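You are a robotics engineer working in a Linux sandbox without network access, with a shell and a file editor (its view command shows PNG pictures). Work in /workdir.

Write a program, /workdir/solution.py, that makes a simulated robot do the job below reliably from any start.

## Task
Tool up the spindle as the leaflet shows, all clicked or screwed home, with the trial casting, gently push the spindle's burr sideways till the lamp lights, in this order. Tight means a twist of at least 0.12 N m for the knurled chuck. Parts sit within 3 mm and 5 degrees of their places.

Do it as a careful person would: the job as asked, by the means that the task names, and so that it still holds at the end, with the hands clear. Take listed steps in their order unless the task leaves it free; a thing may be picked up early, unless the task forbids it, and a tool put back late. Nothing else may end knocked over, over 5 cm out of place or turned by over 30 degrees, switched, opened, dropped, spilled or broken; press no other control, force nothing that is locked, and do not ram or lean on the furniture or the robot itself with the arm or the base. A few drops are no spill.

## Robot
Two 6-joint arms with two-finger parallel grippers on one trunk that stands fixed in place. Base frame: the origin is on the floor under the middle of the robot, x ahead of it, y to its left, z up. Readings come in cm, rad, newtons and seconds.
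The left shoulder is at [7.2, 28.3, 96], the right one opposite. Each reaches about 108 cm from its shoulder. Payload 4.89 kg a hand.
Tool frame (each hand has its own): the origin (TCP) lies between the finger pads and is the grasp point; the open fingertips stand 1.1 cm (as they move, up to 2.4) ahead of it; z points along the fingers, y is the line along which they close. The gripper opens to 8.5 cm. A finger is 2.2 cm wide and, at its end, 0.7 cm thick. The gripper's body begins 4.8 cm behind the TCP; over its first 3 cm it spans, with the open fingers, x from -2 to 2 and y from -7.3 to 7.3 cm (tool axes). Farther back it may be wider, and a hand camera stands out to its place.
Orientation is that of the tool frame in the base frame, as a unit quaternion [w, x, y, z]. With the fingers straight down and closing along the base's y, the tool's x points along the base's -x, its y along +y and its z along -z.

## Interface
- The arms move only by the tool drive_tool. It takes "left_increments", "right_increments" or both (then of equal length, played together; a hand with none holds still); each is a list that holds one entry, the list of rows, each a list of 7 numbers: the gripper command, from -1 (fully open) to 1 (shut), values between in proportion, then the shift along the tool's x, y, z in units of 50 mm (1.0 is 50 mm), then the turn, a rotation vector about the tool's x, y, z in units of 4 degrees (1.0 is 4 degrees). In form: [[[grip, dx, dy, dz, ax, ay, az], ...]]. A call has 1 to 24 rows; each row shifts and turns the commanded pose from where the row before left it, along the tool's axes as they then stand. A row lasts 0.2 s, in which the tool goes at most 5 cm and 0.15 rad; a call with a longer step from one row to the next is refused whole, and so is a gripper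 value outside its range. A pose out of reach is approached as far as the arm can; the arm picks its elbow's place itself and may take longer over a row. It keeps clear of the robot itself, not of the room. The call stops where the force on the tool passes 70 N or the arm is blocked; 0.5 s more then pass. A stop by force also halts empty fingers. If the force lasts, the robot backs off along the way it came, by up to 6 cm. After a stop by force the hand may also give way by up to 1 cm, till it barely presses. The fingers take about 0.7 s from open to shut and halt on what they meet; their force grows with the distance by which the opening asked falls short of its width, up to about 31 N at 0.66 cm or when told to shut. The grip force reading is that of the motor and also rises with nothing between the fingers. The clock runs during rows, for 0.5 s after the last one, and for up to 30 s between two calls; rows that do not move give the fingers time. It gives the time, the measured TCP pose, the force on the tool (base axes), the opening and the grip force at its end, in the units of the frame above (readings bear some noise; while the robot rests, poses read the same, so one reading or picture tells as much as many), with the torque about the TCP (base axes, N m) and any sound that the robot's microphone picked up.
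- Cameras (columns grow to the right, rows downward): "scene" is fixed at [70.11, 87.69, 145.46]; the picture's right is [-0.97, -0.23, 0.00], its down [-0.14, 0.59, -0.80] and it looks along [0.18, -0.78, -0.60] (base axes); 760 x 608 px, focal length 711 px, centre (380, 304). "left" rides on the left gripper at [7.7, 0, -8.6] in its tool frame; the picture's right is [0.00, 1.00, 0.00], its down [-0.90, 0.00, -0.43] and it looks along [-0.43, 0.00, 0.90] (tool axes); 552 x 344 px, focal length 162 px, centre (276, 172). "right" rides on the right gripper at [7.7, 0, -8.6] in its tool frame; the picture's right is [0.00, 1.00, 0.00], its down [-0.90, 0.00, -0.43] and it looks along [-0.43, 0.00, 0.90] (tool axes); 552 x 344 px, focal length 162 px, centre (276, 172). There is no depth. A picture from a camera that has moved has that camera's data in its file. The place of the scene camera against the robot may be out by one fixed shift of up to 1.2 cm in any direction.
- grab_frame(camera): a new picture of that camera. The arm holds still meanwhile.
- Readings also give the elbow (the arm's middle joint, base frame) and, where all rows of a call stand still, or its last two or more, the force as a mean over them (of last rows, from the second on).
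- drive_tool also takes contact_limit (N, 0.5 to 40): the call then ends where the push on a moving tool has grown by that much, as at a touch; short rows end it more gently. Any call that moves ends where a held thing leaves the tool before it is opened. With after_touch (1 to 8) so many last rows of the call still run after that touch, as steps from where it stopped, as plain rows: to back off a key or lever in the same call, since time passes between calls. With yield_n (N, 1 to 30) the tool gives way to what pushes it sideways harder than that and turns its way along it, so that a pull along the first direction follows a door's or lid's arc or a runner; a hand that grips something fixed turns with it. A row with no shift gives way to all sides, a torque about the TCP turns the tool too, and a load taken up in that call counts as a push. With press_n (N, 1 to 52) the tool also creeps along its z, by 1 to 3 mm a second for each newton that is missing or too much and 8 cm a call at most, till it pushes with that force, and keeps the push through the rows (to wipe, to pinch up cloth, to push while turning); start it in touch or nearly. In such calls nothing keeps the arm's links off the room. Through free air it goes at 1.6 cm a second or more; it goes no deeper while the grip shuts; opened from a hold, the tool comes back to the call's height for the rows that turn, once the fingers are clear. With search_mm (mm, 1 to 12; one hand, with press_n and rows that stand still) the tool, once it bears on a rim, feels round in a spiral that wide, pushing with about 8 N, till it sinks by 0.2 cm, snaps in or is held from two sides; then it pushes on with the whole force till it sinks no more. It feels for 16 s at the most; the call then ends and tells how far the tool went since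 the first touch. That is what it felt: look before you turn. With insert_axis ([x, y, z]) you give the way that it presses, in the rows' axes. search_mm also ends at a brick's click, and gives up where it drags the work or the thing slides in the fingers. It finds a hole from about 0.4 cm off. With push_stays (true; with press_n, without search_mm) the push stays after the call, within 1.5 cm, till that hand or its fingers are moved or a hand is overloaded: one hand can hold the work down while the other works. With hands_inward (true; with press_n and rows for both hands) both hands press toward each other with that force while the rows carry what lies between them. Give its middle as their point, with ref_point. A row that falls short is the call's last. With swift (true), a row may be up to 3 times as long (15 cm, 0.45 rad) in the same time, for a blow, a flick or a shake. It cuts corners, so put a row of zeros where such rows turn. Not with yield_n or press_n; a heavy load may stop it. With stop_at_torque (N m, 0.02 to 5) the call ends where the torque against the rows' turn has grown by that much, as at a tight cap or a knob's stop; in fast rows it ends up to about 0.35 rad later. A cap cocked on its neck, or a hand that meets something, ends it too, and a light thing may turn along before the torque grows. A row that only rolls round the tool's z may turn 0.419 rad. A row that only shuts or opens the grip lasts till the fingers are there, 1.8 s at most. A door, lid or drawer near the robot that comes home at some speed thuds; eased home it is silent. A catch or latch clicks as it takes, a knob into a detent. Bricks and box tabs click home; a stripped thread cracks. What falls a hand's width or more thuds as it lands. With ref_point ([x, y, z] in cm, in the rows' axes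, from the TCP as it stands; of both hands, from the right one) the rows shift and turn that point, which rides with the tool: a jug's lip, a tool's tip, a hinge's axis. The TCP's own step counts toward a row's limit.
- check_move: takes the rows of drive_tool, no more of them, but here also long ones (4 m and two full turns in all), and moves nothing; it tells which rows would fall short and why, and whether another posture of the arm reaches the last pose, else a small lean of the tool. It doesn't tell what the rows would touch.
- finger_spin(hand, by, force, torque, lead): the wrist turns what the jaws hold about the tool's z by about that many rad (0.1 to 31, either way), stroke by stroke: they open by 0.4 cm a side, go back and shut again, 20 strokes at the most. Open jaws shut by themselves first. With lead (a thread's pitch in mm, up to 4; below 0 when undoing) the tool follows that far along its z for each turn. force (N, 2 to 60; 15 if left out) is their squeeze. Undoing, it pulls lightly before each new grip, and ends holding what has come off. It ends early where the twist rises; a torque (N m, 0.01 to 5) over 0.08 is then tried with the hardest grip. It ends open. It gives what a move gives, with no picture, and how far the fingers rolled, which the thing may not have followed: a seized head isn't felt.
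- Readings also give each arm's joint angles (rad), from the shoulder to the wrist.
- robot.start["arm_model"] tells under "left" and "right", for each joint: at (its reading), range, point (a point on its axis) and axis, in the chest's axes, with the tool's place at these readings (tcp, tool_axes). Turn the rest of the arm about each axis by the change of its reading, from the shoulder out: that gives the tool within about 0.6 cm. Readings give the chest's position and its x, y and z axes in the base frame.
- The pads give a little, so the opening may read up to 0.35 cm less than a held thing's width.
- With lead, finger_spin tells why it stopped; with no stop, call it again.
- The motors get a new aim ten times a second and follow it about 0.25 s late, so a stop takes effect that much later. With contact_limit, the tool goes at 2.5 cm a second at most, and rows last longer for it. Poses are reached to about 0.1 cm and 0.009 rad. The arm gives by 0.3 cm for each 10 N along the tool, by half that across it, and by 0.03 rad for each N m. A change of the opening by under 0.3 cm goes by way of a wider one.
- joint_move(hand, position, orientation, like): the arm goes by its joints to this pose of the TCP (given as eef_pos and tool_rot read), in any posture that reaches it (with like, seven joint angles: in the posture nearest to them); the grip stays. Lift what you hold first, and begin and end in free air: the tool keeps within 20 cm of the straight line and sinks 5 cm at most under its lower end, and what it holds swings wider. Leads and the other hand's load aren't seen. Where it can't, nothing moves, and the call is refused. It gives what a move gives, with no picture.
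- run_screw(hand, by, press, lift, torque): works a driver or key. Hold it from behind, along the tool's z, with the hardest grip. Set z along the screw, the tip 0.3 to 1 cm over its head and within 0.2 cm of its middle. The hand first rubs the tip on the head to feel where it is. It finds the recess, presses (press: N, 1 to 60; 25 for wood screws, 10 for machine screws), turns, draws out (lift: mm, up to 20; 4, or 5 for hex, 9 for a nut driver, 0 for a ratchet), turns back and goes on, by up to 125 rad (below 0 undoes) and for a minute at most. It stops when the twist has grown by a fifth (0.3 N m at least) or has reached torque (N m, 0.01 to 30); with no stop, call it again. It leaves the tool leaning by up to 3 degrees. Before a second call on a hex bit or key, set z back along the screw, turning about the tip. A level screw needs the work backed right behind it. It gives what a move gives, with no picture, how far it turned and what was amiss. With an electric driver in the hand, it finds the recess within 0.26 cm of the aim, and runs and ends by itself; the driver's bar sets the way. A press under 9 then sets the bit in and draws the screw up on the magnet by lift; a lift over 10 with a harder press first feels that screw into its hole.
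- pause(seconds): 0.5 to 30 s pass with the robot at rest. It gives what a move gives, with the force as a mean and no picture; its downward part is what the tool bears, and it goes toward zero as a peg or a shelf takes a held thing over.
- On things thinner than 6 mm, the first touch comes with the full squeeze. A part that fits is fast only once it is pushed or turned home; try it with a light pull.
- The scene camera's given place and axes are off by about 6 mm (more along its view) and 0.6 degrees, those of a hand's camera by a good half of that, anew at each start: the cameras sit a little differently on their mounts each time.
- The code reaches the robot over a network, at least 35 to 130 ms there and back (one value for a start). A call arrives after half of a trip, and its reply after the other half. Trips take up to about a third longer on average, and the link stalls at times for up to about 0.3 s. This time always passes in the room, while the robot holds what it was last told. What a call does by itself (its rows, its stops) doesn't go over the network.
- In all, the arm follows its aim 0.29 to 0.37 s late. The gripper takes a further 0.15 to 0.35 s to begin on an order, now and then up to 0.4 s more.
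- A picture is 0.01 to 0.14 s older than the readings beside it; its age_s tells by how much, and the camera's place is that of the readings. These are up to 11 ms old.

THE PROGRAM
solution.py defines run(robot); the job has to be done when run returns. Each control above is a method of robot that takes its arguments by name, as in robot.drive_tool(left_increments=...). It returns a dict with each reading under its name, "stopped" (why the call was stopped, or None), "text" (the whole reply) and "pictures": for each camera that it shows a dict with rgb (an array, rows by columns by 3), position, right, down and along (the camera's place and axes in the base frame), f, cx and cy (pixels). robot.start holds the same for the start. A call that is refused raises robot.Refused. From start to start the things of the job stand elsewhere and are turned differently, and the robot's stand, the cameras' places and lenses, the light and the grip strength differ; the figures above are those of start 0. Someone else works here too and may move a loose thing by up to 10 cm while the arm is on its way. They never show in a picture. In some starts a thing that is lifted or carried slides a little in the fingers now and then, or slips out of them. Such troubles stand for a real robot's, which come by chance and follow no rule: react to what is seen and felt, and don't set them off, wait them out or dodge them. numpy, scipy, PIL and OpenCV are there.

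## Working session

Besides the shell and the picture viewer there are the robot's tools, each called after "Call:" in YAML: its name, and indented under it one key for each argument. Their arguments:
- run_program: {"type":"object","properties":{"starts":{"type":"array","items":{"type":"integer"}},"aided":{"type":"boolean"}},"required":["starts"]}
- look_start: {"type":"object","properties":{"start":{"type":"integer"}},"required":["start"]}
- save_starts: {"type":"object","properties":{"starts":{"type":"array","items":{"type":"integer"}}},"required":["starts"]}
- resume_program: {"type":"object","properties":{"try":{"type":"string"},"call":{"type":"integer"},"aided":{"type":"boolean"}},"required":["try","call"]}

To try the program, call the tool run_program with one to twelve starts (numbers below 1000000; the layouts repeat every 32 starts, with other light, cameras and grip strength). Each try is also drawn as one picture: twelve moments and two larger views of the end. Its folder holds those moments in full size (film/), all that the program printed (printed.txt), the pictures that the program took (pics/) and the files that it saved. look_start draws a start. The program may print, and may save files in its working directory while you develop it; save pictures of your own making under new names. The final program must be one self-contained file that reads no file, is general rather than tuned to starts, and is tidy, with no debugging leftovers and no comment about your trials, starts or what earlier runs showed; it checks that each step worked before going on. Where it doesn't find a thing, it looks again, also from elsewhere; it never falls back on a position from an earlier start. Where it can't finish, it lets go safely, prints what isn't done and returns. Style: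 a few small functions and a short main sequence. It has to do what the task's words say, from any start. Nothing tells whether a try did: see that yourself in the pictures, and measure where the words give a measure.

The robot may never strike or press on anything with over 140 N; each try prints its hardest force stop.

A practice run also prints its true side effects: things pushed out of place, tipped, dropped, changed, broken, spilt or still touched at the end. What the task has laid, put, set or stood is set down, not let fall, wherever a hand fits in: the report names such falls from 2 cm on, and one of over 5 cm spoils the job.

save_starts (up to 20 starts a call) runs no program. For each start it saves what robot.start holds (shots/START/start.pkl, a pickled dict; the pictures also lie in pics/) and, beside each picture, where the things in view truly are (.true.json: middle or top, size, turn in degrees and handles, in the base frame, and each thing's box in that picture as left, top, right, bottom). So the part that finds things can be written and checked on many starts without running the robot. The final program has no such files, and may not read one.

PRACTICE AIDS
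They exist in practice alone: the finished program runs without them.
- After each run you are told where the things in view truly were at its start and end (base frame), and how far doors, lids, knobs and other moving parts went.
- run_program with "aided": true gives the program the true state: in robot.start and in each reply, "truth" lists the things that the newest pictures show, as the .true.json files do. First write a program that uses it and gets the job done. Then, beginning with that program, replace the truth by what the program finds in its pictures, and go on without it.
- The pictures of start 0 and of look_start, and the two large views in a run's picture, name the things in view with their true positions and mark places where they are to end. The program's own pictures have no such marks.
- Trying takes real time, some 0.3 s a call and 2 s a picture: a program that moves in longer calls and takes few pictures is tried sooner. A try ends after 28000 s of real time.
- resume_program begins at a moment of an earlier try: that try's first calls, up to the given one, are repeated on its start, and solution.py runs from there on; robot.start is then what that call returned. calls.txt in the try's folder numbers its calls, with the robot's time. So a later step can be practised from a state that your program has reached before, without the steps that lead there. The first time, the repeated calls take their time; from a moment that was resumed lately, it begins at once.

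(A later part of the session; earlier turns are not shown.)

```bash
cd /workdir && ls && wc -l src/*.py dev/*.py && cat src/a_base.py src/b_arm.py
```

```text
dev
old
pics
runs
shots
solution.py
src
src_old1
start0
  151 src/a_base.py
   91 src/b_arm.py
   47 src/c_view.py
   68 src/d_find.py
  129 src/e_fit.py
  142 src/f_bench.py
  269 src/g_job.py
   14 dev/dig.py
   14 dev/e1.py
   16 dev/e10.py
   15 dev/e11.py
    4 dev/e12.py
    7 dev/e13.py
    8 dev/e14.py
   12 dev/e15.py
   24 dev/e2.py
   28 dev/e3.py
   15 dev/e4.py
   20 dev/e5.py
    8 dev/e6.py
   29 dev/e7.py
    8 dev/e8.py
   21 dev/e9.py
   52 dev/fake.py
   83 dev/lib0.py
   55 dev/log.py
   16 dev/mont.py
   41 dev/off.py
   14 dev/s1.py
    7 dev/s2.py
   12 dev/t1.py
   22 dev/t2.py
   27 dev/t3.py
    8 dev/t4.py
   24 dev/t5.py
   17 dev/t6.py
   25 dev/t7.py
   24 dev/t8.py
   15 dev/t9.py
   11 dev/tab.py
   18 dev/util.py
 1611 total
"""Tool up the floating spindle (boot, ring, chuck, burr) and try it with the casting.

Lengths are in cm, forces in N, headings and tilts in degrees.
"""
from collections import namedtuple
from itertools import product, takewhile

import cv2
import numpy as np
from scipy import ndimage
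from scipy.optimize import least_squares
from scipy.spatial.transform import Rotation

UP = np.array([0.0, 0.0, 1.0])
BENCH_TOP = 74.0


class Trouble(Exception):
    """A step did not work."""


# ---------------------------------------------------------------- geometry

def unit(v):
    return v / np.linalg.norm(v, axis=-1, keepdims=True)


def level(heading):
    """The horizontal unit vector with this heading."""
    h = np.radians(heading)
    return np.stack([np.cos(h), np.sin(h), 0 * h], axis=-1)


def bearing(v):
    return np.degrees(np.arctan2(v[1], v[0]))


def wrap(angle):
    return (angle + 180) % 360 - 180


def turned(rotvec):
    return Rotation.from_rotvec(rotvec).as_matrix()


class Frame(namedtuple("Frame", "p axes")):
    """Where a thing is: its origin, and its axes as columns."""

    def at(self, local):
        return self.p + np.asarray(local) @ self.axes.T

    def local(self, points):
        return (points - self.p) @ self.axes

    def carry(self, inner):
        return Frame(self.at(inner.p), self.axes @ inner.axes)

    def relative(self, outer):
        return Frame(self.local(outer.p), self.axes.T @ outer.axes)

    def nudged(self, step):
        """Shifted along and turned about its own axes."""
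        return self.carry(Frame(step[:3], turned(step[3:6])))


def standing(p, heading=0.0):
    return Frame(np.asarray(p, float), turned(np.radians(heading) * UP))


class Pose(namedtuple("Pose", "p heading tilt")):
    """A pose of the TCP with level jaws: the camera is on the heading's side, and the fingers lean that way."""

    @property
    def frame(self):
        (ch, ct), (sh, st) = np.cos(np.radians(self[1:])), np.sin(np.radians(self[1:]))
        return Frame(self.p, np.array([[ch * ct, sh, ch * st], [sh * ct, -ch, sh * st], [st, 0, -ct]]))

    def shifted(self, by):
        return self._replace(p=self.p + by)

    def at_height(self, z):
        return self.shifted((z - self.p[2]) * UP)


def line(start, goal, long_way=False, step=4.0):
    """The poses from start to goal, each one row from the last."""
    turn, lean = wrap(goal.heading - start.heading), goal.tilt - start.tilt
    turn -= np.copysign(360, turn) * long_way
    count = int(max(np.linalg.norm(goal.p - start.p) / step, np.hypot(turn, lean) / 7.5)) + 1
    return [Pose(start.p + s * (goal.p - start.p), start.heading + s * turn, start.tilt + s * lean)
            for s in np.arange(1, count + 1) / count]


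# ---------------------------------------------------------------- shapes

# Each thing as rounded prisms over its foot: x, y, half length, half width, radius, bottom, top.
BULK = {name: np.array(prisms) for name, prisms in {
    "spindle": [(0, 0, 11, 7, 0, 0, 2.2), (6.4, -1.7, 3.3, 2.4, 0, 1.4, 3.8), (0, 0, 0, 0, 3.4, 1.4, 10.9),
                (0, 0, 0, 0, 1.0, 10.9, 18.8)],
    "leaflet": [(0.62 * k, 0, 9.7 - 0.62 * k, 21, 0, 0, 2.65 * (k + 1)) for k in range(10)],
    "casting": [(0, 0, 7.5, 4, 1, 0, 1.6), (5, 0, 0, 0, 2.2, 0, 4.6)],
    "block": [(0, 0, 6.5, 2, 0, 0, 2.3), (-4, 0, 0, 0, 0.6, 0, 5.4), (4, 0, 0, 0, 0.6, 0, 5.4)],
    "boot": [(0, 0, 0, 0, 2.6, 0, 1.8), (0, 0, 0, 0, 2.0, 0, 3.2)],
    "ring": [(0, 0, 0, 0, 2.95, 0, 1.1)],
    "chuck": [(0, 0, 0, 0, 1.2, 0, 3.2)],
    "burr": [(0, 0, 0, 0, 0.3, 0, 3.2), (0, 0, 0, 0, 0.8, 3.2, 4.75)],
}.items()}


def distance(prisms, points):
    """From points to the nearest of the prisms."""
    points = points[..., None, :]
    side = np.linalg.norm(np.maximum(np.abs(points[..., :2] - prisms[:, :2]) - prisms[:, 2:4], 0), axis=-1)
    over = np.maximum(points[..., 2] - prisms[:, 6], prisms[:, 5] - points[..., 2])
    return np.hypot(np.maximum(side - prisms[:, 4], 0), np.maximum(over, 0)).min(axis=-1)


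def corners(prism):
    x, y, length, width, radius, *heights = prism
    around = level(np.arange(15, 360, 30))
    outline = [x, y, 0] + np.sign(around) * [length, width, 0] + around * radius
    return np.vstack([outline + z * UP for z in heights])


def spheres(prisms, frame):
    """Spheres that fill the prisms, as x, y, z, radius."""
    return np.array([(*frame.at([x + i * length, y + j * width, z]), radius)
                     for x, y, length, width, radius, *heights in prisms for z in heights
                     for i in np.linspace(-1, 1, int(length) + 1) for j in np.linspace(-1, 1, int(width) + 1)])


def finger_reach(opening):
    """How far the fingertips stand ahead of the TCP."""
    return np.sqrt(5.7 ** 2 - (opening / 2 - 0.63) ** 2) - 3.3


def finger_prisms(opening):
    """The fingers and their links in the tool's frame."""
    half, tip = opening / 2, finger_reach(opening)
    one = np.array([(0, half + 0.4, 1.1, 0.4, 0, tip - 1.5, tip), (0, half + 0.9, 1.1, 0.9, 0, tip - 4, tip - 1.5),
                    (0, half + 1.4, 1.5, 1.7, 0, tip - 6.2, tip - 4), (0, 0.5 * half + 2.9, 1.9, 3, 0, -8.5, tip - 6.2)])
    return np.vstack([one, one * [1, -1, 1, 1, 1, 1, 1], (0, 0, 2, 3.4, 0, -8.5, -5.6)])


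def hand_spheres(opening):
    """The hand and its camera in the tool's frame, as x, y, z, radius; the fingertips come first."""
    half, tip = opening / 2, finger_reach(opening)
    one = [(x, half + 0.45, tip - back, 0.55) for back in (0.5, 1.4) for x in (-0.6, 0.6)]
    one += [(0, half + 0.9, tip - 2.8, 1.2), (0, half + 1.4, tip - 5, 1.7), (0, half / 2 + 3, -7.3, 2.3), (0, 1.2, -7.1, 2.3)]
    return np.array([(x, side * y, z, r) for x, y, z, r in one for side in (-1, 1)]
                    + [(0, 0, -11.5, 4.2), (0, 0, -16, 4.4), (0, 0, -20, 4.8), (8, 0, -9.8, 2.8), (5, 0, -12, 2)])


# ---------------------------------------------------------------- the arms

class Arm:
    """One arm: its latest readings, its reach and its basic moves."""

    UPPER, FORE, OFFSET, WRIST, HAND = 42.5, 39.2, 13.4, 10.0, 24.2
    ROLL_LIMIT = 168

    def __init__(self, robot, side):
        self.robot, self.side, self.grip, self.heard = robot, side, 1.0, ""
        self.inward = 1 if side == "right" else -1
        self.base = np.add(robot.start["chest position"], robot.start["arm_model"][side]["point"][0])
        self.rest = Pose(np.array([48.0, -50.0 * self.inward, 112.0]), 180, 0)
        self.mount, self.bench_colour, self.spindle, self.load = np.zeros(6), None, None, None
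        self.read(robot.start)

    def read(self, reply):
        w, x, y, z = reply[self.side + "_tool_rot"]
        self.frame = Frame(np.array(reply[self.side + "_eef_pos"]), Rotation.from_quat([x, y, z, w]).as_matrix())
        self.force = np.array(reply[self.side + "_ft_force"])
        self.opening = reply[self.side + "_grip_width"]
        self.stopped, self.text = reply["stopped"], reply["text"]
        self.heard += " ".join(line for line in self.text.splitlines() if line.startswith("heard"))

    @property
    def pose(self):
        p, axes = self.frame
        heading = bearing(np.cross(UP, axes[:, 1]))
        return Pose(p, heading, np.degrees(np.arctan2(axes[:, 2] @ level(heading), -axes[2, 2])))

    def links(self, tool):
        """The elbow, the forearm's end, the wrist's two joints and the hand's roll; None if the tool's frame is out of reach."""
        x, y, z = tool.axes.T
        outer = tool.p - self.HAND * z
        reach = outer - self.base
        swing = bearing(reach) - self.inward * np.degrees(np.arcsin(self.OFFSET / np.hypot(*reach[:2])))
        across = level(swing + 90)
        link = unit(np.cross(z, across))
        inner = outer - self.WRIST * link
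        end = inner - self.inward * self.OFFSET * across
        span = np.linalg.norm(end - self.base)
        roll = bearing([-link @ x, link @ y])
        if abs(z @ across) > 0.9 or not 30 < span < self.UPPER + self.FORE - 0.8 or abs(roll) > self.ROLL_LIMIT:
            return None
        along = (self.UPPER ** 2 - self.FORE ** 2 + span ** 2) / (2 * span)
        way = (end - self.base) / span
        elbow = self.base + along * way + np.sqrt(self.UPPER ** 2 - along ** 2) * np.cross(way, across)
        return elbow, end, inner, outer, roll

    def roll_between(self, start, goal):
        rolls = [links[-1] for links in (self.links(start.frame), self.links(goal.frame)) if links] or [0]
        return abs(rolls[0] - rolls[-1])

    def call(self, control, **arguments):
        self.read(getattr(self.robot, control)(**arguments))

    def drive(self, rows, **how):
        for first in range(0, len(rows), 24):
            self.call("drive_tool", **{self.side + "_increments": [rows[first:first + 24]]}, **how)
            if self.stopped:
                break

    def follow(self, poses, **how):
        frames = [self.frame] + [pose.frame for pose in poses]
        steps = [a.relative(b) for a, b in zip(frames, frames[1:])]
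        self.drive([np.r_[self.grip, p / 5, Rotation.from_matrix(axes).as_rotvec(degrees=True) / 4].tolist()
                    for p, axes in steps], **how)

    def hold_still(self, rows=1, **how):
        self.drive([[self.grip] + [0.0] * 6] * rows, **how)

    def press(self, force, way, rows, **how):
        """Creep this way until the push has reached the force."""
        self.hold_still(rows, press_n=force, insert_axis=(way @ self.frame.axes).tolist(), **how)

    def jaws(self, opening):
        self.grip = float(np.clip(1 - opening / 4.25, -1, 1))
        self.hold_still()

    def holds(self):
        return abs(self.opening - GRIPS[self.load.name].width) < 0.45

    def settle(self, pose):
        """A short and exact move through free air."""
        x, y, z, w = Rotation.from_matrix(pose.frame.axes).as_quat().tolist()
        self.call("joint_move", hand=self.side, position=pose.p.tolist(), orientation=[w, x, y, z])

    def look(self):
        return View(self, self.robot.grab_frame(camera=self.side)["pictures"][self.side])
```

```bash
cd /workdir && cat src/c_view.py src/d_find.py src/e_fit.py
```

```text
# ---------------------------------------------------------------- pictures

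def sample(image, pixels):
    flat = pixels.reshape(-1, pixels.shape[-2], 2).astype(np.float32)
    return cv2.remap(image, flat, None, cv2.INTER_LINEAR).reshape(pixels.shape[:-1] + image.shape[2:])


def grid(low, high, cell):
    x, y = np.meshgrid(*(np.arange(a, b, cell) for a, b in zip(low, high)), indexing="ij")
    return np.dstack([x, y, np.full_like(x, BENCH_TOP)])


class View:
    """A picture from a hand's camera, with its colours taken relative to the bench top's."""

    def __init__(self, arm, picture):
        axes = np.column_stack([picture[key] for key in ("right", "down", "along")])
        self.arm, self.tool, self.given = arm, arm.frame, Frame(np.array(picture["position"]), axes)
        self.f, self.centre = picture["f"], np.array([picture["cx"], picture["cy"]]) - 0.5
        rgb = picture["rgb"].astype(np.float32) + 4
        self.free = self.without(np.ones(rgb.shape[:2], np.float32), finger_prisms(arm.opening), arm.frame, 3)
        if arm.bench_colour is None:
            pixels = self.project(grid([70, -40], [110, 45], 1.0))
            arm.bench_colour = np.median(sample(rgb, pixels)[sample(self.free, pixels) > 0.9], axis=0)
        red, green, blue = cv2.GaussianBlur(rgb / arm.bench_colour, (0, 0), 0.6).transpose(2, 0, 1)
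        self.dark = np.maximum(1 - (red + green + blue) / 3, 0)
        self.cool = np.clip((blue - red) / (blue + red) / 0.15, -0.3, 1.3)
        self.pale = np.clip(self.cool, 0, 0.6) * np.clip(2.4 - 4 * self.dark, 0, 1) / 0.6
        self.green, self.warm = green - (red + blue) / 2, -self.cool

    def project(self, points, mount=None):
        local = self.given.nudged(self.arm.mount if mount is None else mount).local(points)
        return self.centre + self.f * local[..., :2] / np.maximum(local[..., 2:], 0.5)

    def shows(self, point):
        return sample(self.free, self.project(point + 1.5 * level(np.arange(0, 360, 60)))).min() > 0.9

    def without(self, mask, prisms, frame, margin):
        """The mask less the pixels that these prisms cover."""
        mask = mask.copy()
        for prism in prisms:
            hull = cv2.convexHull(self.project(frame.at(corners(prism))).round().astype(np.int32))
            cv2.fillConvexPoly(mask, hull, 0)
            cv2.polylines(mask, [hull], True, 0, 2 * margin)
        return mask


# ---------------------------------------------------------------- finding things on the bench

CELL = 0.25
MAP = grid([56, -64], [126, 70], CELL)

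# How each thing looks from above: a colour feature, the heights and headings to try, the least score, and
# patches (weight, x, y, half length, half width, radius) painted over one another.
Pattern = namedtuple("Pattern", "feature heights headings least patches")
PATTERNS = {
    "spindle": Pattern("pale", [1.2], range(0, 360, 4), 0.4,
                       [(-1, 0, 0, 11, 7, 2), (1, 0, 0, 11, 7, 0), (-2, 0, 0, 0, 0, 3), (-3, 7.3, -1, 2, 1.2, 0)]),
    "casting": Pattern("pale", [1.5], range(0, 360, 4), 0.4,
                       [(-1, 0, 0, 7.5, 4, 2.5), (1, 1.1, 0, 6.4, 4, 1), (1, -6, 3.1, 1.5, 0.9, 1),
                        (-3, -2.55, 2, 2, 0, 0.7), (-3, -2.55, -2, 2, 0, 0.7)]),
    "leaflet": Pattern("cool", [0.2], range(-60, 61, 3), 0.2, [(-1, -10, 0, 3, 24, 0), (1, -4.7, 0, 5, 21, 0)]),
    "boot": Pattern("dark", [1.5], [0], 0.35, [(-1, 0, 0, 0, 0, 4), (0, 0, 0, 0, 0, 2.8), (1, 0, 0, 0, 0, 2.3)]),
    "block": Pattern("pale", [2.2], range(0, 180, 4), 0.3, [(-1, 0, 0, 6.5, 2, 1.5), (1, 0, 0, 6.5, 2, 0)]),
    "ring": Pattern("cool", [0.7], [0], 0.12, [(-1, 0, 0, 0, 0, 4), (1, 0, 0, 0, 0, 3.05), (-1, 0, 0, 0, 0, 2.5)]),
    "chuck": Pattern("dark", [1.4], [0], 0.3, [(-1, 0, 0, 0, 0, 2.8), (0, 0, 0, 0, 0, 1.7), (1, 0, 0, 0, 0, 1.2)]),
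    "burr": Pattern("dark", [0.8, 1.8, 2.9, 3.95], [0], 0.2,
                    [(-1, 0, 0, 0, 0, 1.6), (0, 0, 0, 0, 0, 1.0), (1, 0, 0, 0, 0, 0.75)]),
}


def blend(views, masks, feature, points):
    """A colour feature at these points, over all views that show them; near and steep views count most."""
    total, weight = 0, 0.05
    for view, mask in zip(views, masks):
        pixels, way = view.project(points), view.given.p - points
        share = sample(mask, pixels) * (25 * way[..., 2] / (way ** 2).sum(axis=-1)) ** 2
        total, weight = total + share * sample(getattr(view, feature), pixels), weight + share
    return total / weight


def bench_area(views):
    """The cells of the map that lie on the bench top."""
    cool = blend(views, [view.free for view in views], "cool", MAP)
    labels, _ = ndimage.label(ndimage.binary_erosion((cool < 0.15) & (cool != 0), iterations=4))
    cells = np.argwhere(labels == np.bincount(labels[labels > 0]).argmax())[:, ::-1].astype(np.int32)
    return cv2.fillConvexPoly(np.zeros(MAP.shape[:2], np.uint8), cv2.convexHull(cells), 1) > 0


def kernel(patches, heading):
    half = np.ceil(max(np.hypot(abs(x) + a, abs(y) + b) + r for _, x, y, a, b, r in patches))
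    cells = standing([0, 0, BENCH_TOP], heading).local(grid([-half] * 2, [half + CELL / 2] * 2, CELL))
    weights = np.zeros(cells.shape[:2])
    for weight, *shape in patches:
        weights[distance(np.array([shape + [0, 0]]), cells) == 0] = weight
    return weights / np.where(weights > 0, weights[weights > 0].sum(), -weights[weights < 0].sum())


def spots(name, views, area, known):
    """The few places where the thing's pattern fits best among the pixels that no known thing explains."""
    pattern, masks = PATTERNS[name], [view.free for view in views]
    for other, frame in known.items():
        pale_base = pattern.feature == "dark" and other in ("spindle", "block")
        masks = [view.without(mask, BULK[other][int(pale_base):], frame, 1) for view, mask in zip(views, masks)]
    layers = [blend(views, masks, pattern.feature, MAP + height * UP) * area for height in pattern.heights]
    scores = np.array([np.max([cv2.filter2D(layer, -1, kernel(pattern.patches, heading)) for layer in layers], axis=0)
                       for heading in pattern.headings]) * ndimage.binary_erosion(area, iterations=4)
    found = []
    while scores.max() > pattern.least and len(found) < 4:
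        turn, *cell = np.unravel_index(scores.argmax(), scores.shape)
        found.append(standing(MAP[tuple(cell)], pattern.headings[turn]))
        scores[:, np.linalg.norm(MAP - found[-1].p, axis=2) < 2.5] = 0
    return found


# ---------------------------------------------------------------- fitting outlines to edges

def circles(*profile, x=0.0, y=0.0):
    """Points on level circles (radius, height) about (x, y)."""
    return np.vstack([[x, y, height] + radius * level(np.arange(0, 360, 10)) for radius, height in profile])


# Convex solids whose outlines show as a step in a colour feature, between two heights.
Solid = namedtuple("Solid", "points feature low high", defaults=[-1, 99])
SOLIDS = {
    "spindle": [Solid(np.array(list(product((-11, 11), (-7, 7), (0, 1.4)))), "cool", 1.39),
                Solid(circles((3.35, 1.4), (3.35, 2)), "dark", 1, 1.5),
                Solid(circles((2.9, 8.9), (2.9, 9.9)), "green", 9.89),
                Solid(circles((0.96, 11), (0.96, 17.9)), "dark", 12.5, 17.5)],
    "casting": [Solid(circles((0.95, 4.6), x=5), "dark")] + [
        Solid(np.vstack([circles((0.65, 1.5), x=x, y=y) for x in (-4.6, -0.5)]), "dark") for y in (-2, 2)],
    "boot": [Solid(circles((2.57, 0), (2.57, 1.2), (1.9, 2.0)), "dark"), Solid(circles((1.47, 2), (1.47, 3.2)), "dark")],
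    "ring": [Solid(circles((2.98, 0.95)), "cool"), Solid(circles((2.55, 0.95)), "warm")],
    "chuck": [Solid(circles((1.16, 0), (1.16, 1.1)), "dark"), Solid(circles((0.87, 1.1), (0.87, 3.15)), "dark")],
    "burr": [Solid(circles(*((0.73 * np.sin(a), 3.95 + 0.73 * np.cos(a)) for a in np.linspace(0, np.pi, 13))), "dark"),
             Solid(circles((0.25, 0), (0.25, 3.3)), "dark")],
}
Edges = namedtuple("Edges", "points normals pixels weights")


def outline(view, solid, frame):
    """Evenly spaced points of a solid's outline in its own frame, their pixels and their outward normals."""
    pixels = view.project(frame.at(solid.points)).astype(np.float32)
    ring = cv2.convexHull(pixels, returnPoints=False).ravel()
    ring = np.r_[ring, ring[0]]
    sides = np.diff(pixels[ring], axis=0)
    way = np.r_[0, np.linalg.norm(sides, axis=1).cumsum()]
    marks = np.linspace(0, way[-1], int(np.clip(way[-1] / 1.5, 12, 160)) + 1)[:-1] + 1e-3
    points = np.column_stack([np.interp(marks, way, column) for column in solid.points[ring].T])
    return points, view.project(frame.at(points)), unit(sides[np.searchsorted(way, marks) - 1])[:, ::-1] * [1, -1]


def edges(view, solids, frame, reach):
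    """The outline's points that are in sight, each with the best edge within reach of it in the picture."""
    outlines = [outline(view, solid, frame) for solid in solids]
    steps, found = np.arange(-reach - 1.5, reach + 1.6, 0.5), []
    for solid, (points, pixels, normals) in zip(solids, outlines):
        across = pixels[:, None] + steps[:, None] * normals[:, None]
        fall = -2 * np.gradient(sample(getattr(view, solid.feature), across), axis=1)
        peak = np.argmax((fall * (1 - 0.4 * (steps / steps[-1]) ** 2))[:, 3:-3], axis=1) + 3
        strength = fall[np.arange(len(peak)), peak]
        near = np.maximum(fall - strength[:, None] / 2, 0) * (np.abs(steps - steps[peak, None]) < 1.6)
        offset = (near * steps).sum(axis=1) / (near.sum(axis=1) + 1e-9)
        shown = (sample(view.free, across[:, 3:-3]).min(axis=1) > 0.9) & (solid.low < points[:, 2]) & (points[:, 2] < solid.high)
        for other, (_, rim, outward) in zip(solids, outlines):
            if other is not solid and other.feature == solid.feature:
                shown &= ((pixels[:, None] - rim) * outward).sum(axis=2).max(axis=1) > 0
        found.append(Edges(points, normals, pixels + offset[:, None] * normals, np.clip(strength / 0.08, 0, 1)))
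        found[-1] = [column[shown] for column in found[-1]]
    return Edges(*map(np.concatenate, zip(*found)))


def fit(views, solids, place, leeway, reaches=(6, 3, 2)):
    """The steps, each within about its leeway, for which place(steps, view) -> (frame, camera mount) puts the
    outlines on the pictures' edges; and the share of the outlines that then lies on an edge."""
    def misses(scaled):
        for view, found in zip(views, seen):
            frame, mount = place(scaled * leeway, view)
            yield ((view.project(frame.at(found.points), mount) - found.pixels) * found.normals).sum(axis=1)

    def misfit(scaled):
        return np.r_[weights * 0.1 * reach * np.arcsinh(np.concatenate(list(misses(scaled))) / (0.1 * reach)), 0.4 * scaled]

    scaled = np.zeros(len(leeway))
    for reach in reaches:
        seen = [edges(view, solids, place(scaled * leeway, view)[0], reach) for view in views]
        weights = np.concatenate([found.weights for found in seen])
        scaled = least_squares(misfit, scaled, max_nfev=12).x
    close = np.abs(np.concatenate(list(misses(scaled)))) < 0.8
    return scaled * leeway, (weights * close).sum() / (len(close) + 10)


MIDDLE = {"casting": 0, "boot": 1.2, "ring": 0.55, "chuck": 1.4, "burr": 3.95}
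LEANS = {"casting": (), "boot": (115, 180), "ring": (20,), "chuck": (98, 180), "burr": (50, 83)}
ON_BENCH = np.array([0.5, 0.5, 0, 0, 0, 0.05])
ANYHOW = np.array([0.5, 0.5, 0.5, 0.3, 0.3, 0.3])
Sighting = namedtuple("Sighting", "share frame")


def refined(name, views, frame, leeway, reaches=(4, 3, 2), axes=np.eye(3)):
    """Fit a thing to the views by shifting its middle along these axes and turning it about them."""
    def place(steps, _=None):
        middle, turn = frame.at(MIDDLE[name] * UP), turned(axes @ steps[3:])
        return Frame(middle + axes @ steps[:3] + turn @ (frame.p - middle), turn @ frame.axes), None

    steps, share = fit(views, SOLIDS[name], place, leeway, reaches)
    return Sighting(share, place(steps)[0])


def toppled(name, middle):
    """Ways in which the part may lie or lean with its middle over this point."""
    for lean, heading in product(LEANS[name], range(0, 360, 30)):
        axes = turned(np.radians(lean) * level(heading))
        lowest = min((solid.points @ axes[2]).min() for solid in SOLIDS[name])
        if lean < 180 or heading == 0:
            yield Frame((middle - MIDDLE[name] * axes[:, 2]) * [1, 1, 0] + (BENCH_TOP - lowest) * UP, axes)


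def locate(name, views, roughs):
    """The best sighting of a thing at any of these rough places, standing or else toppled."""
    def nearest(frame):
        showing = [view for view in views if view.shows(frame.at(MIDDLE[name] * UP))]
        return sorted(showing, key=lambda view: np.linalg.norm(view.given.p - frame.p))[:4]

    places = [(rough, nearest(rough)) for rough in roughs if nearest(rough)]
    found = [Sighting(0, None)] + [refined(name, near, rough, ON_BENCH) for rough, near in places]
    for rough, near in places:
        if max(share for share, _ in found) < 0.6:
            tried = [refined(name, near, frame, ANYHOW) for frame in toppled(name, rough.p)]
            found += [Sighting(share - 0.08, frame) for share, frame in tried if frame.axes[2, 2] < 0.97]
    return max(found, key=lambda sighting: sighting.share)


def calibrate(arm, views, spindle):
    """Find how the arm's camera sits on its mount, and the spindle's frame by this arm's readings."""
    def place(steps, _=None):
        return spindle.nudged([steps[6], steps[7], 0, 0, 0, steps[8]]), arm.mount + steps[:6]

    for reaches in ((6, 4), (3, 2), (2, 2)):
        steps, share = fit(views, SOLIDS["spindle"], place, np.array([0.4] * 3 + [0.01] * 3 + [0.6, 0.6, 0.05]), reaches)
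        spindle, arm.mount = place(steps)
    return spindle, share
```

```bash
cd /workdir && cat src/f_bench.py
```

```text
# ---------------------------------------------------------------- moving about the bench

LENS = np.array([7.7, 0, -8.6])
HEADINGS = range(-180, 180, 10)


class Bench:
    """The two arms, and what is known of the things within their reach."""

    def __init__(self, robot):
        self.arms = [Arm(robot, "right"), Arm(robot, "left")]
        self.things, self.views, self.area = {}, [], None
        self.loose, self.places = ["boot", "ring", "chuck", "burr", "casting"], {}

    def clearance(self, arm, pose, opening, ignore=()):
        """The least gap between the arm and the room; below zero if the pose is out of reach."""
        tool = pose.frame
        links = arm.links(tool)
        if links is None:
            return -1.0
        elbow, end, inner, outer, _ = links
        hand = hand_spheres(opening)
        if arm.load:
            hand = np.vstack([hand, spheres(BULK[arm.load.name], arm.load.frame)])
        centres = np.vstack([tool.at(hand[:, :3]), outer, inner, (inner + end) / 2, np.linspace(end, elbow, 5)])
        radii = np.r_[hand[:, 3], 6.5, 6.5, 6, 7.5, [5.5] * 4]
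        gaps = [(centres[:, 2] - radii)[10:] - BENCH_TOP + 0.5]
        gaps += [distance(BULK[name], frame.local(centres)) - radii for name, frame in self.things.items() if name not in ignore]
        return np.concatenate(gaps).min()

    def route(self, arm, start, goal):
        """Poses that lead up, across and to above the goal, as low and as straight as is free; None if there are none."""
        heights = np.arange(max(min(start.p[2], goal.p[2]), BENCH_TOP + 10), 117, 3)
        wound = arm.roll_between(start, goal) > 180
        for long_way, pull, height in product((wound, not wound), (0, 12, 24), heights):
            high = [pose.at_height(max(height, pose.p[2])) for pose in (start, goal)]
            first, last = ([low, *takewhile(lambda pose: arm.links(pose.frame), line(low, top, step=2))][-1]
                           for low, top in zip((start, goal), high))
            near = [pose.shifted(pull * unit((arm.base - pose.p) * [1, 1, 0])) for pose in high]
            near = [pose._replace(tilt=0) if long_way else pose for pose in near]
            across = line(first, near[0]) + line(*near, long_way) + line(near[1], last)
            if all(self.clearance(arm, pose, arm.opening) > 2 for pose in across[::-1]):
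                return line(start, first) + across
        return None

    def travel(self, arm, goal):
        """Take the arm to this pose, with the other arm out of the way."""
        for other in self.arms:
            if other is not arm and np.linalg.norm(other.frame.p - other.rest.p) > 3:
                self.move(other, other.rest)
        self.move(arm, goal)

    def move(self, arm, goal):
        poses = self.route(arm, arm.pose, goal)
        if poses is None:
            raise Trouble(f"the {arm.side} arm has no free way")
        arm.follow(poses)
        if not arm.stopped and poses[-1].p[2] > goal.p[2] + 0.5:
            arm.follow(line(arm.pose, poses[-1]) + line(poses[-1], goal))
        if arm.load and not arm.holds():
            raise Trouble(f"the {arm.load.name} has left the hand")
        if arm.stopped or np.linalg.norm(arm.frame.p - goal.p) > 2:
            raise Trouble(f"the {arm.side} arm did not arrive ({arm.stopped})")

    def viewpoint(self, arm, point, heading, ahead, aside, heights, tilts):
        """The first free pose whose camera has the point so far ahead of it and to its left; None if none is."""
        for height, tilt in product(heights, tilts):
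            pose = Pose(np.zeros(3), heading, tilt)
            pose = pose.shifted(point - ahead * level(heading) - aside * level(heading + 90) + height * UP - pose.frame.at(LENS))
            if self.clearance(arm, pose, 0) > 3:
                return pose
        return None

    def view_from(self, arm, pose):
        self.travel(arm, pose)
        self.views.append(arm.look())


def first_look(bench):
    """Find the big things from high above."""
    for arm in bench.arms[::-1]:
        arm.follow(line(arm.pose, arm.rest))
    for arm in bench.arms:
        for y in (-28, -2):
            arm.follow(line(arm.pose, Pose(np.array([76, y * arm.inward + 5, 107]), 180, -12)))
            bench.views.append(arm.look())
        arm.follow(line(arm.pose, arm.rest))
    bench.area = bench_area(bench.views)
    for name in ("spindle", "casting", "leaflet"):
        bench.things[name] = spots(name, bench.views, bench.area, bench.things)[0]


def circle_spindle(bench, arm):
    """Look at the spindle from sides as far apart as the arm's reach allows."""
    foot = bench.things["spindle"].p
    outward = bearing(foot - arm.base)
    for turn, ahead, aside in ((-35, 8, 3), (-35, 2, -8), (-90, 5, 6), (90, 5, -6), (35, 2, 8), (35, 8, -3)):
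        headings = sorted(HEADINGS, key=lambda heading: abs(wrap(heading - outward - turn)))
        poses = (bench.viewpoint(arm, foot, heading, ahead, aside, (31, 35), (35, 45)) for heading in headings)
        bench.view_from(arm, next(filter(None, poses)))


def scan(bench, arm):
    spots = [(73, -20), (73, -38), (96, -38), (96, -15)] if arm.side == "right" else [(96, 10), (96, 32), (75, 32)]
    for x, y in spots:
        poses = [bench.viewpoint(arm, np.array([x, y, BENCH_TOP]), heading, 4, 0, (26, 32, 38), (20, 35, 50)) for heading in HEADINGS]
        if any(poses):
            bench.view_from(arm, min(filter(None, poses), key=lambda p: arm.roll_between(arm.pose, p) + 18 * p.p[2] + 3 * p.tilt))


def place_things(bench, names):
    """Find these things in the latest views."""
    for name in names:
        bench.things.pop(name, None)
    for name in (name for name in PATTERNS if name in names):
        roughs = spots(name, bench.views, bench.area, bench.things)
        if name in SOLIDS:
            share, frame = locate(name, bench.views, roughs)
            roughs = [frame] * int(share > 0.42)
        if roughs:
            bench.things[name] = roughs[0]


def survey(bench):
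    first_look(bench)
    for arm in bench.arms:
        circle_spindle(bench, arm)
        arm.spindle, _ = calibrate(arm, [view for view in bench.views if view.arm is arm], bench.things["spindle"])
        scan(bench, arm)
    bench.things["spindle"] = arm.spindle
    del bench.views[:4]
    place_things(bench, ["block"] + bench.loose)


def search(bench):
    """Look over the bench anew for the things that lie loose."""
    bench.views = []
    for arm in bench.arms:
        scan(bench, arm)
    place_things(bench, bench.loose)
```

```bash
cd /workdir && cat src/g_job.py dev/log.py
```

```text
# ---------------------------------------------------------------- picking things up

# How a thing is held: its width and the height of the grip, and the tilts of the hand, best first, that suit it upright.
Grip = namedtuple("Grip", "width height leans")
GRIPS = {
    "boot": Grip(5.15, 0.7, (45, 37, -45)),
    "ring": Grip(5.8, 0.62, (45, 37, -45)),
    "chuck": Grip(2.37, 0.62, (45, 35, 25, 55, 65, -45)),
    "burr": Grip(1.62, 3.95, (10, 0, 20, 58, 65, 75)),
    "casting": Grip(4.1, 2.9, (0, 10, 20)),
}
# Heights on the spindle: where a part's foot first meets it, and where the foot is put.
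ENTRY = {"boot": 18.8, "ring": 18.8, "chuck": 18.8, "burr": 21.1}
SEAT = {"boot": 9.9, "ring": 9.9, "chuck": 18.5, "burr": 19.3}
Load = namedtuple("Load", "name frame")


def grip_pose(name, frame, heading, lean):
    """The pose that has the thing as deep in the pads as its foot and the bench top allow."""
    grip, axis = GRIPS[name], frame.axes[:, 2]
    tilt = wrap(lean - np.degrees(np.arctan2(axis @ level(heading), axis[2])))
    pose = Pose(frame.at([5 * (name == "casting"), 0, grip.height]), heading, tilt)
    reach, (cos, sin, _) = finger_reach(grip.width), np.abs(level(lean))
    inset = min(1.1, (grip.height - 0.15) / (cos + sin))
    pose = pose.shifted(pose.frame.axes @ [np.sign(lean) * (1.1 - inset), 0, inset - reach])
    tips = pose.frame.at([[-1.1, 0, reach], [1.1, 0, reach]])
    return pose.shifted(max(BENCH_TOP + 0.15 - tips[:, 2].min(), 0) * UP)


def holding(held, foot, heading):
    """The pose that holds a thing upright with its foot at this point."""
    pose = Pose(foot, heading, np.degrees(np.arctan2(held.axes[0, 2], -held.axes[2, 2])))
    return pose.shifted(-pose.frame.axes @ held.p)


def fitting_heading(bench, arm, name, held, start):
    """The heading at which the arm, coming from this pose, best puts the part on the spindle; None if there is none."""
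    feet = arm.spindle.at(np.outer([SEAT[name], ENTRY[name] + 10], UP))
    for heading in sorted(HEADINGS, key=lambda heading: abs(wrap(heading - start.heading))):
        poses = [holding(held, foot, heading + swing) for foot in feet for swing in (-8, 8)]
        if all(bench.clearance(arm, pose, 7, ["spindle", *SEAT]) > 1 and arm.roll_between(start, pose) < 200 for pose in poses):
            return heading
    return None


def grip_headings(name, frame):
    if name == "casting":
        return [bearing(frame.axes[:, 0]) + side + skew for side in (-90, 90) for skew in (0, -10, 10)]
    if frame.axes[2, 2] < 0.97 and frame.axes[2, 2] > -0.97:
        return [bearing(frame.axes[:, 2]) + side for side in (0, 180)]
    return HEADINGS


def best_grasp(bench, name):
    """The arm, heading and lean with which the thing is best taken."""
    frame, options = bench.things[name], []
    for arm, (rank, lean), heading in product(bench.arms, enumerate(GRIPS[name].leans), grip_headings(name, frame)):
        pose = grip_pose(name, frame, heading, lean)
        gap = min(bench.clearance(arm, pose.shifted(lift * UP), GRIPS[name].width + 1.8, [name]) for lift in (0, 3, 7))
        if gap > 0.1:
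            cost = 0.3 * rank + 1.5 / min(gap, 2.5) + np.linalg.norm(pose.p - arm.base) / 30
            options.append((cost + abs(wrap(heading - bearing(pose.p - arm.base))) / 200, arm, heading, lean, pose))
    for _, arm, heading, lean, pose in sorted(options, key=lambda option: option[0]):
        if name == "casting" or fitting_heading(bench, arm, name, pose.frame.relative(frame), pose) is not None:
            if bench.route(arm, arm.pose, pose.shifted(6 * UP)):
                return arm, heading, lean
    raise Trouble(f"no hand can take the {name}")


def check_grip(arm):
    if not arm.holds():
        raise Trouble(f"the {arm.load.name} is not in the hand")


def lower(arm, pose):
    """Go to a pose near things, stopping at a touch."""
    arm.follow(line(arm.pose, pose, step=0.5), contact_limit=4)
    if arm.stopped:
        raise Trouble(f"the {arm.side} hand touched something")


def rise(arm, height):
    arm.follow(line(arm.pose, arm.pose.at_height(max(BENCH_TOP + height, arm.frame.p[2])), step=2))


def pick(bench, name):
    """Take the thing off the bench, and tell which arm holds it."""
    if name not in bench.things:
        raise Trouble(f"the {name} was not found")
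    arm, heading, lean = best_grasp(bench, name)
    bench.travel(arm, grip_pose(name, bench.things[name], heading, lean).shifted(6 * UP))
    arm.jaws(GRIPS[name].width + 1.8)
    for height in (3, 0.6, 0):
        share, frame = refined(name, [arm.look()], bench.things[name], ON_BENCH, (6, 3, 2))
        if share < 0.35:
            raise Trouble(f"the {name} is not where it was")
        bench.things[name] = frame
        pose = grip_pose(name, frame, heading, lean).shifted(height * UP)
        lower(arm, pose) if height else arm.settle(pose)
    arm.jaws(0)
    bench.places.setdefault(name, frame)
    arm.load = Load(name, arm.frame.relative(bench.things.pop(name)))
    check_grip(arm)
    arm.follow(line(arm.pose, arm.pose.shifted(5 * UP), step=2))
    inspect_load(arm)
    return arm


def inspect_load(arm):
    """See how the thing sits in the fingers: where it was gripped, unless it has clearly slid."""
    check_grip(arm)
    name, views, frame = arm.load.name, [arm.look()], arm.frame.carry(arm.load.frame)
    axes = standing(frame.p, arm.pose.heading).axes
    kept = refined(name, views, frame, np.array([0.1, 0.1, 0, 0.03 * (name == "burr"), 0, 0]), (4, 2, 2), axes)
    slid = refined(name, views, frame, np.array([0.4, 0.1, 0.4, 0.05, 0.15, 0.02]), (10, 6, 3, 2), axes)
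    arm.load = Load(name, arm.frame.relative((slid if slid.share > kept.share + 0.25 else kept).frame))


def let_go(arm):
    name, arm.load = arm.load.name, None
    arm.jaws(GRIPS[name].width + 1.8)


def set_down(bench, arm):
    """Stand the held thing where it was first taken from."""
    name, held = arm.load
    place = bench.places[name]
    heading = bearing(place.axes[:, 0]) - bearing(holding(held, place.p, 0).frame.carry(held).axes[:, 0])
    bench.travel(arm, holding(held, place.p + 5 * UP, heading))
    inspect_load(arm)
    lower(arm, holding(arm.load.frame, place.p + UP, heading))
    arm.press(3, -UP, 16)
    bench.things[name] = arm.frame.carry(arm.load.frame)
    let_go(arm)
    rise(arm, 14)


# ---------------------------------------------------------------- the steps of the job

def foot_height(arm):
    return arm.frame.carry(arm.load.frame).p[2] - BENCH_TOP


def creep(arm, force, **how):
    """Press the held part down till it snaps in or sinks no further."""
    before = np.inf
    while "snap" not in arm.heard and foot_height(arm) < before - 0.1:
        before = foot_height(arm)
        arm.press(force, -UP, 10, **how)
        check_grip(arm)


def feel_home(arm, heading):
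    """Press the held part onto the spindle, trying a little to each side if it stops short."""
    name, held = arm.load
    offsets = [0 * UP, *(0.22 * level(np.arange(0, 360, 60)))]
    how = {"yield_n": 1.5} if name in ("boot", "ring") else {}
    arm.heard = ""
    for offset in offsets:
        for height in (0.8, 0.4):
            arm.settle(holding(held, arm.spindle.at((ENTRY[name] + height) * UP) + offset, heading))
        arm.look()
        creep(arm, 4, **how)
        if foot_height(arm) < SEAT[name] + (0.15 if name == "chuck" else 1.0):
            for force in () if name == "chuck" else (7, 10):
                creep(arm, force, **how)
            if name == "chuck" or "snap" in arm.heard:
                return
        while foot_height(arm) < ENTRY[name] + 0.5:
            arm.press(4, UP, 6)
    raise Trouble(f"the {name} did not go home")


def put_on(bench, name):
    """Take a part to the spindle and push it down to its seat."""
    arm = pick(bench, name)
    heading = fitting_heading(bench, arm, name, arm.load.frame, arm.pose)
    bench.travel(arm, holding(arm.load.frame, arm.spindle.at((ENTRY[name] + 2) * UP), heading))
    feel_home(arm, heading)
    let_go(arm)
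    rise(arm, 29)
    arm.look()
    bench.loose.remove(name)
    bench.things[name] = standing(arm.spindle.at(SEAT[name] * UP))


def screw_chuck(bench, name):
    options = [(arm, Pose(arm.spindle.at(20.6 * UP), heading, 0)) for arm in bench.arms for heading in HEADINGS]
    options = [(arm, pose) for arm, pose in options if bench.clearance(arm, pose.shifted(6 * UP), 4.5) > 1]
    arm, pose = min(options, key=lambda o: np.linalg.norm(o[1].p - o[0].base) + abs(wrap(o[1].heading - 180)) / 20)
    bench.travel(arm, pose.shifted(6 * UP))
    arm.jaws(4.2)
    arm.settle(pose.shifted(3 * UP))
    arm.settle(pose)
    for _ in range(4):
        arm.call("finger_spin", hand=arm.side, by=20, force=15, torque=0.18, lead=1.25)
        if "twist" in str(arm.stopped):
            break
    arm.jaws(4.2)
    rise(arm, 29)
    arm.look()


def lamp_is_lit(arm):
    view = arm.look()
    pixels = view.project(arm.spindle.at([7.4, -0.8, 3.6] + circles((0.1, 0), (0.3, 0))))
    return np.median(sample(view.dark, pixels)) < 0.2


def pushing(arm, heading, gap):
    """The pose that has the held casting's long edge this far short of the burr's ball."""
    pose = holding(arm.load.frame, np.zeros(3), heading)
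    boss = pose.frame.carry(arm.load.frame).at([5, 0, 0.6])
    return pose.shifted(arm.spindle.at(23.3 * UP) - (5.8 + gap) * level(heading) - boss)


def push_burr(bench, name):
    """Push the burr sideways with the casting's edge until the lamp lights, and put the casting back."""
    arm = pick(bench, name)
    to_lamp = bearing(arm.spindle.axes[:, 0])
    heading = next(h for h in sorted(HEADINGS, key=lambda h: abs(wrap(h - to_lamp)))[:19]
                   if bench.clearance(arm, pushing(arm, h, 5), 4) > 2.2 and bench.route(arm, arm.pose, pushing(arm, h, 5)))
    bench.travel(arm, pushing(arm, heading, 5))
    inspect_load(arm)
    lower(arm, pushing(arm, heading, 0.8))
    for force in (3, 3, 4, 5, 7):
        arm.press(force, level(heading), 10)
        check_grip(arm)
        if lamp_is_lit(arm):
            break
    else:
        raise Trouble("the lamp did not light")
    arm.follow(line(arm.pose, pushing(arm, heading, 5), step=1))
    set_down(bench, arm)


def recover(bench):
    """Empty the hands and find the loose things again."""
    for arm in bench.arms:
        if arm.load and not arm.holds():
            arm.load = None
        rise(arm, arm.frame.p[2] - BENCH_TOP + 6)
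        if arm.load:
            set_down(bench, arm)
        arm.jaws(0)
    search(bench)


def insist(bench, step, name):
    for _ in range(4):
        try:
            return step(bench, name)
        except Trouble as trouble:
            print("TROUBLE", trouble)
            recover(bench)
    step(bench, name)


def run(robot):
    bench = Bench(robot)
    survey(bench)
    for step, name in ((put_on, "boot"), (put_on, "ring"), (put_on, "chuck"), (screw_chuck, "chuck"), (put_on, "burr"),
                       (push_burr, "casting")):
        insist(bench, step, name)
    for arm in bench.arms:
        bench.move(arm, arm.rest)
    print("Done")


# ======== development logging
import time as _time, traceback as _tb
import builtins as _b, pickle as _pk
_F = open('log.txt', 'w'); _LOOKS = []
def print(*a, **k):
    _b.print(*a, file=_F, flush=True)
    if str(a[0]).startswith(('TROUBLE', 'Not', 'Done', 'Trace')): _b.print(f'#{_C[0]}', *a)
np.set_printoptions(precision=2, suppress=True, linewidth=220)
_N = dict(boot='rubber boot', ring='clamp ring', chuck='knurled chuck', burr='round burr', casting='trial casting', spindle='test spindle')
_H = dict(boot=1.6, ring=0.55, chuck=1.58, burr=2.37, casting=2.3, spindle=5.45)
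_T, _C = {}, [0]
def _err(name, frame):
    t = _T.get(_N.get(name))
    if t is None or frame is None: return 'no truth'
    return f"err {frame.at(_H[name] * UP) - t['centre']} tilt est {np.degrees(np.arccos(np.clip(frame.axes[2, 2], -1, 1))):.1f} true {t.get('tilt')}"
def _call(self, control, **arguments):
    r = getattr(self.robot, control)(**arguments); self.read(r); _C[0] += 1
    extra = [l for l in r['text'].split('\n') if not l.startswith(("left_", "right_", "chest", "t:", "right joints", "left joints"))]
    how = ' '.join(f'{k[:5]}={v}' for k, v in arguments.items() if k in ('press_n', 'yield_n', 'search_mm', 'contact_limit', 'by', 'torque'))
    if self.load or extra or how:
        n = len(arguments.get(self.side + '_increments', [[]])[0])
        foot = '' if not self.load else f"foot {self.frame.carry(self.load.frame).p - self.spindle.p}"
        print(f"  #{_C[0]} t{r['t']:.1f} {self.side[0]} {control[:5]}{n} {how or ''} p{self.frame.p} h{self.pose.heading:.0f} t{self.pose.tilt:.0f} F{self.force} w{self.opening} {foot}", ' / '.join(extra))
def _look(self):
    r = self.robot.grab_frame(camera=self.side); _C[0] += 1
    _T.clear(); _T.update({t['name']: t for t in r.get('truth') or []})
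    if self.load:
        t = _T.get(_N[self.load.name])
        if t: print(f"  #{_C[0]} look: held {self.load.name} true-spindle {np.array(t['centre']) - _S[0] if _S[0] is not None else ''} tilt {t.get('tilt')} in tool {self.frame.local(np.array(t['centre']))}")
    elif self.spindle is not None and np.linalg.norm((self.frame.p - self.spindle.p)[:2]) < 4:
        print(f"  #{_C[0]} look:", [(k, t['centre'], t.get('tilt')) for k, t in _T.items() if np.linalg.norm((np.array(t['centre']) - self.spindle.p)[:2]) < 3 and 'gimbal' not in k], [t['now'] for t in _T.values() if 'now' in t])
    if 'test spindle' in _T: _S[0] = np.array(_T['test spindle']['centre']) * [1, 1, 0] + 74 * UP
    pic = r["pictures"][self.side]
    _LOOKS.append(dict(call=_C[0], side=self.side, frame=tuple(self.frame), opening=self.opening, mount=self.mount.copy(), colour=self.bench_colour,
                       load=self.load and (self.load.name, tuple(self.load.frame)), spindle=self.spindle and tuple(self.spindle), truth=dict(_T),
                       position=list(pic['position']), by=_tb.extract_stack()[-2].name))
    return View(self, pic)
_S = [None]
Arm.call, Arm.look = _call, _look
def _wrap(fname, after):
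    f = globals()[fname]
    def g(*a, **k):
        r = f(*a, **k); after(r, *a, **k); return r
    globals()[fname] = g
_wrap('refined', lambda r, name, views, *a, **k: len(views) == 1 and _tb.extract_stack()[-3].name in ('pick', 'inspect_load') and print(f"  #{_C[0]} fit {name} share {r.share:.2f}", _err(name, r.frame)))
_wrap('calibrate', lambda r, arm, *a: print('calib', arm.side, round(r[1], 2), r[0].p - (_S[0] if _S[0] is not None else 0), arm.mount * [1, 1, 1, 57, 57, 57]))
_wrap('locate', lambda r, name, *a: print('locate', name, round(r.share, 2), r.frame and r.frame.p, r.frame and r.frame.axes[:, 2]))
_wrap('best_grasp', lambda r, bench, name: print(f'#{_C[0]} grasp', name, r[0].side, r[1], r[2]))
_run = run
def run(robot):
    try: _run(robot)
    except Exception: print(_tb.format_exc())
    _pk.dump(_LOOKS, open('looks.pkl', 'wb'))
```

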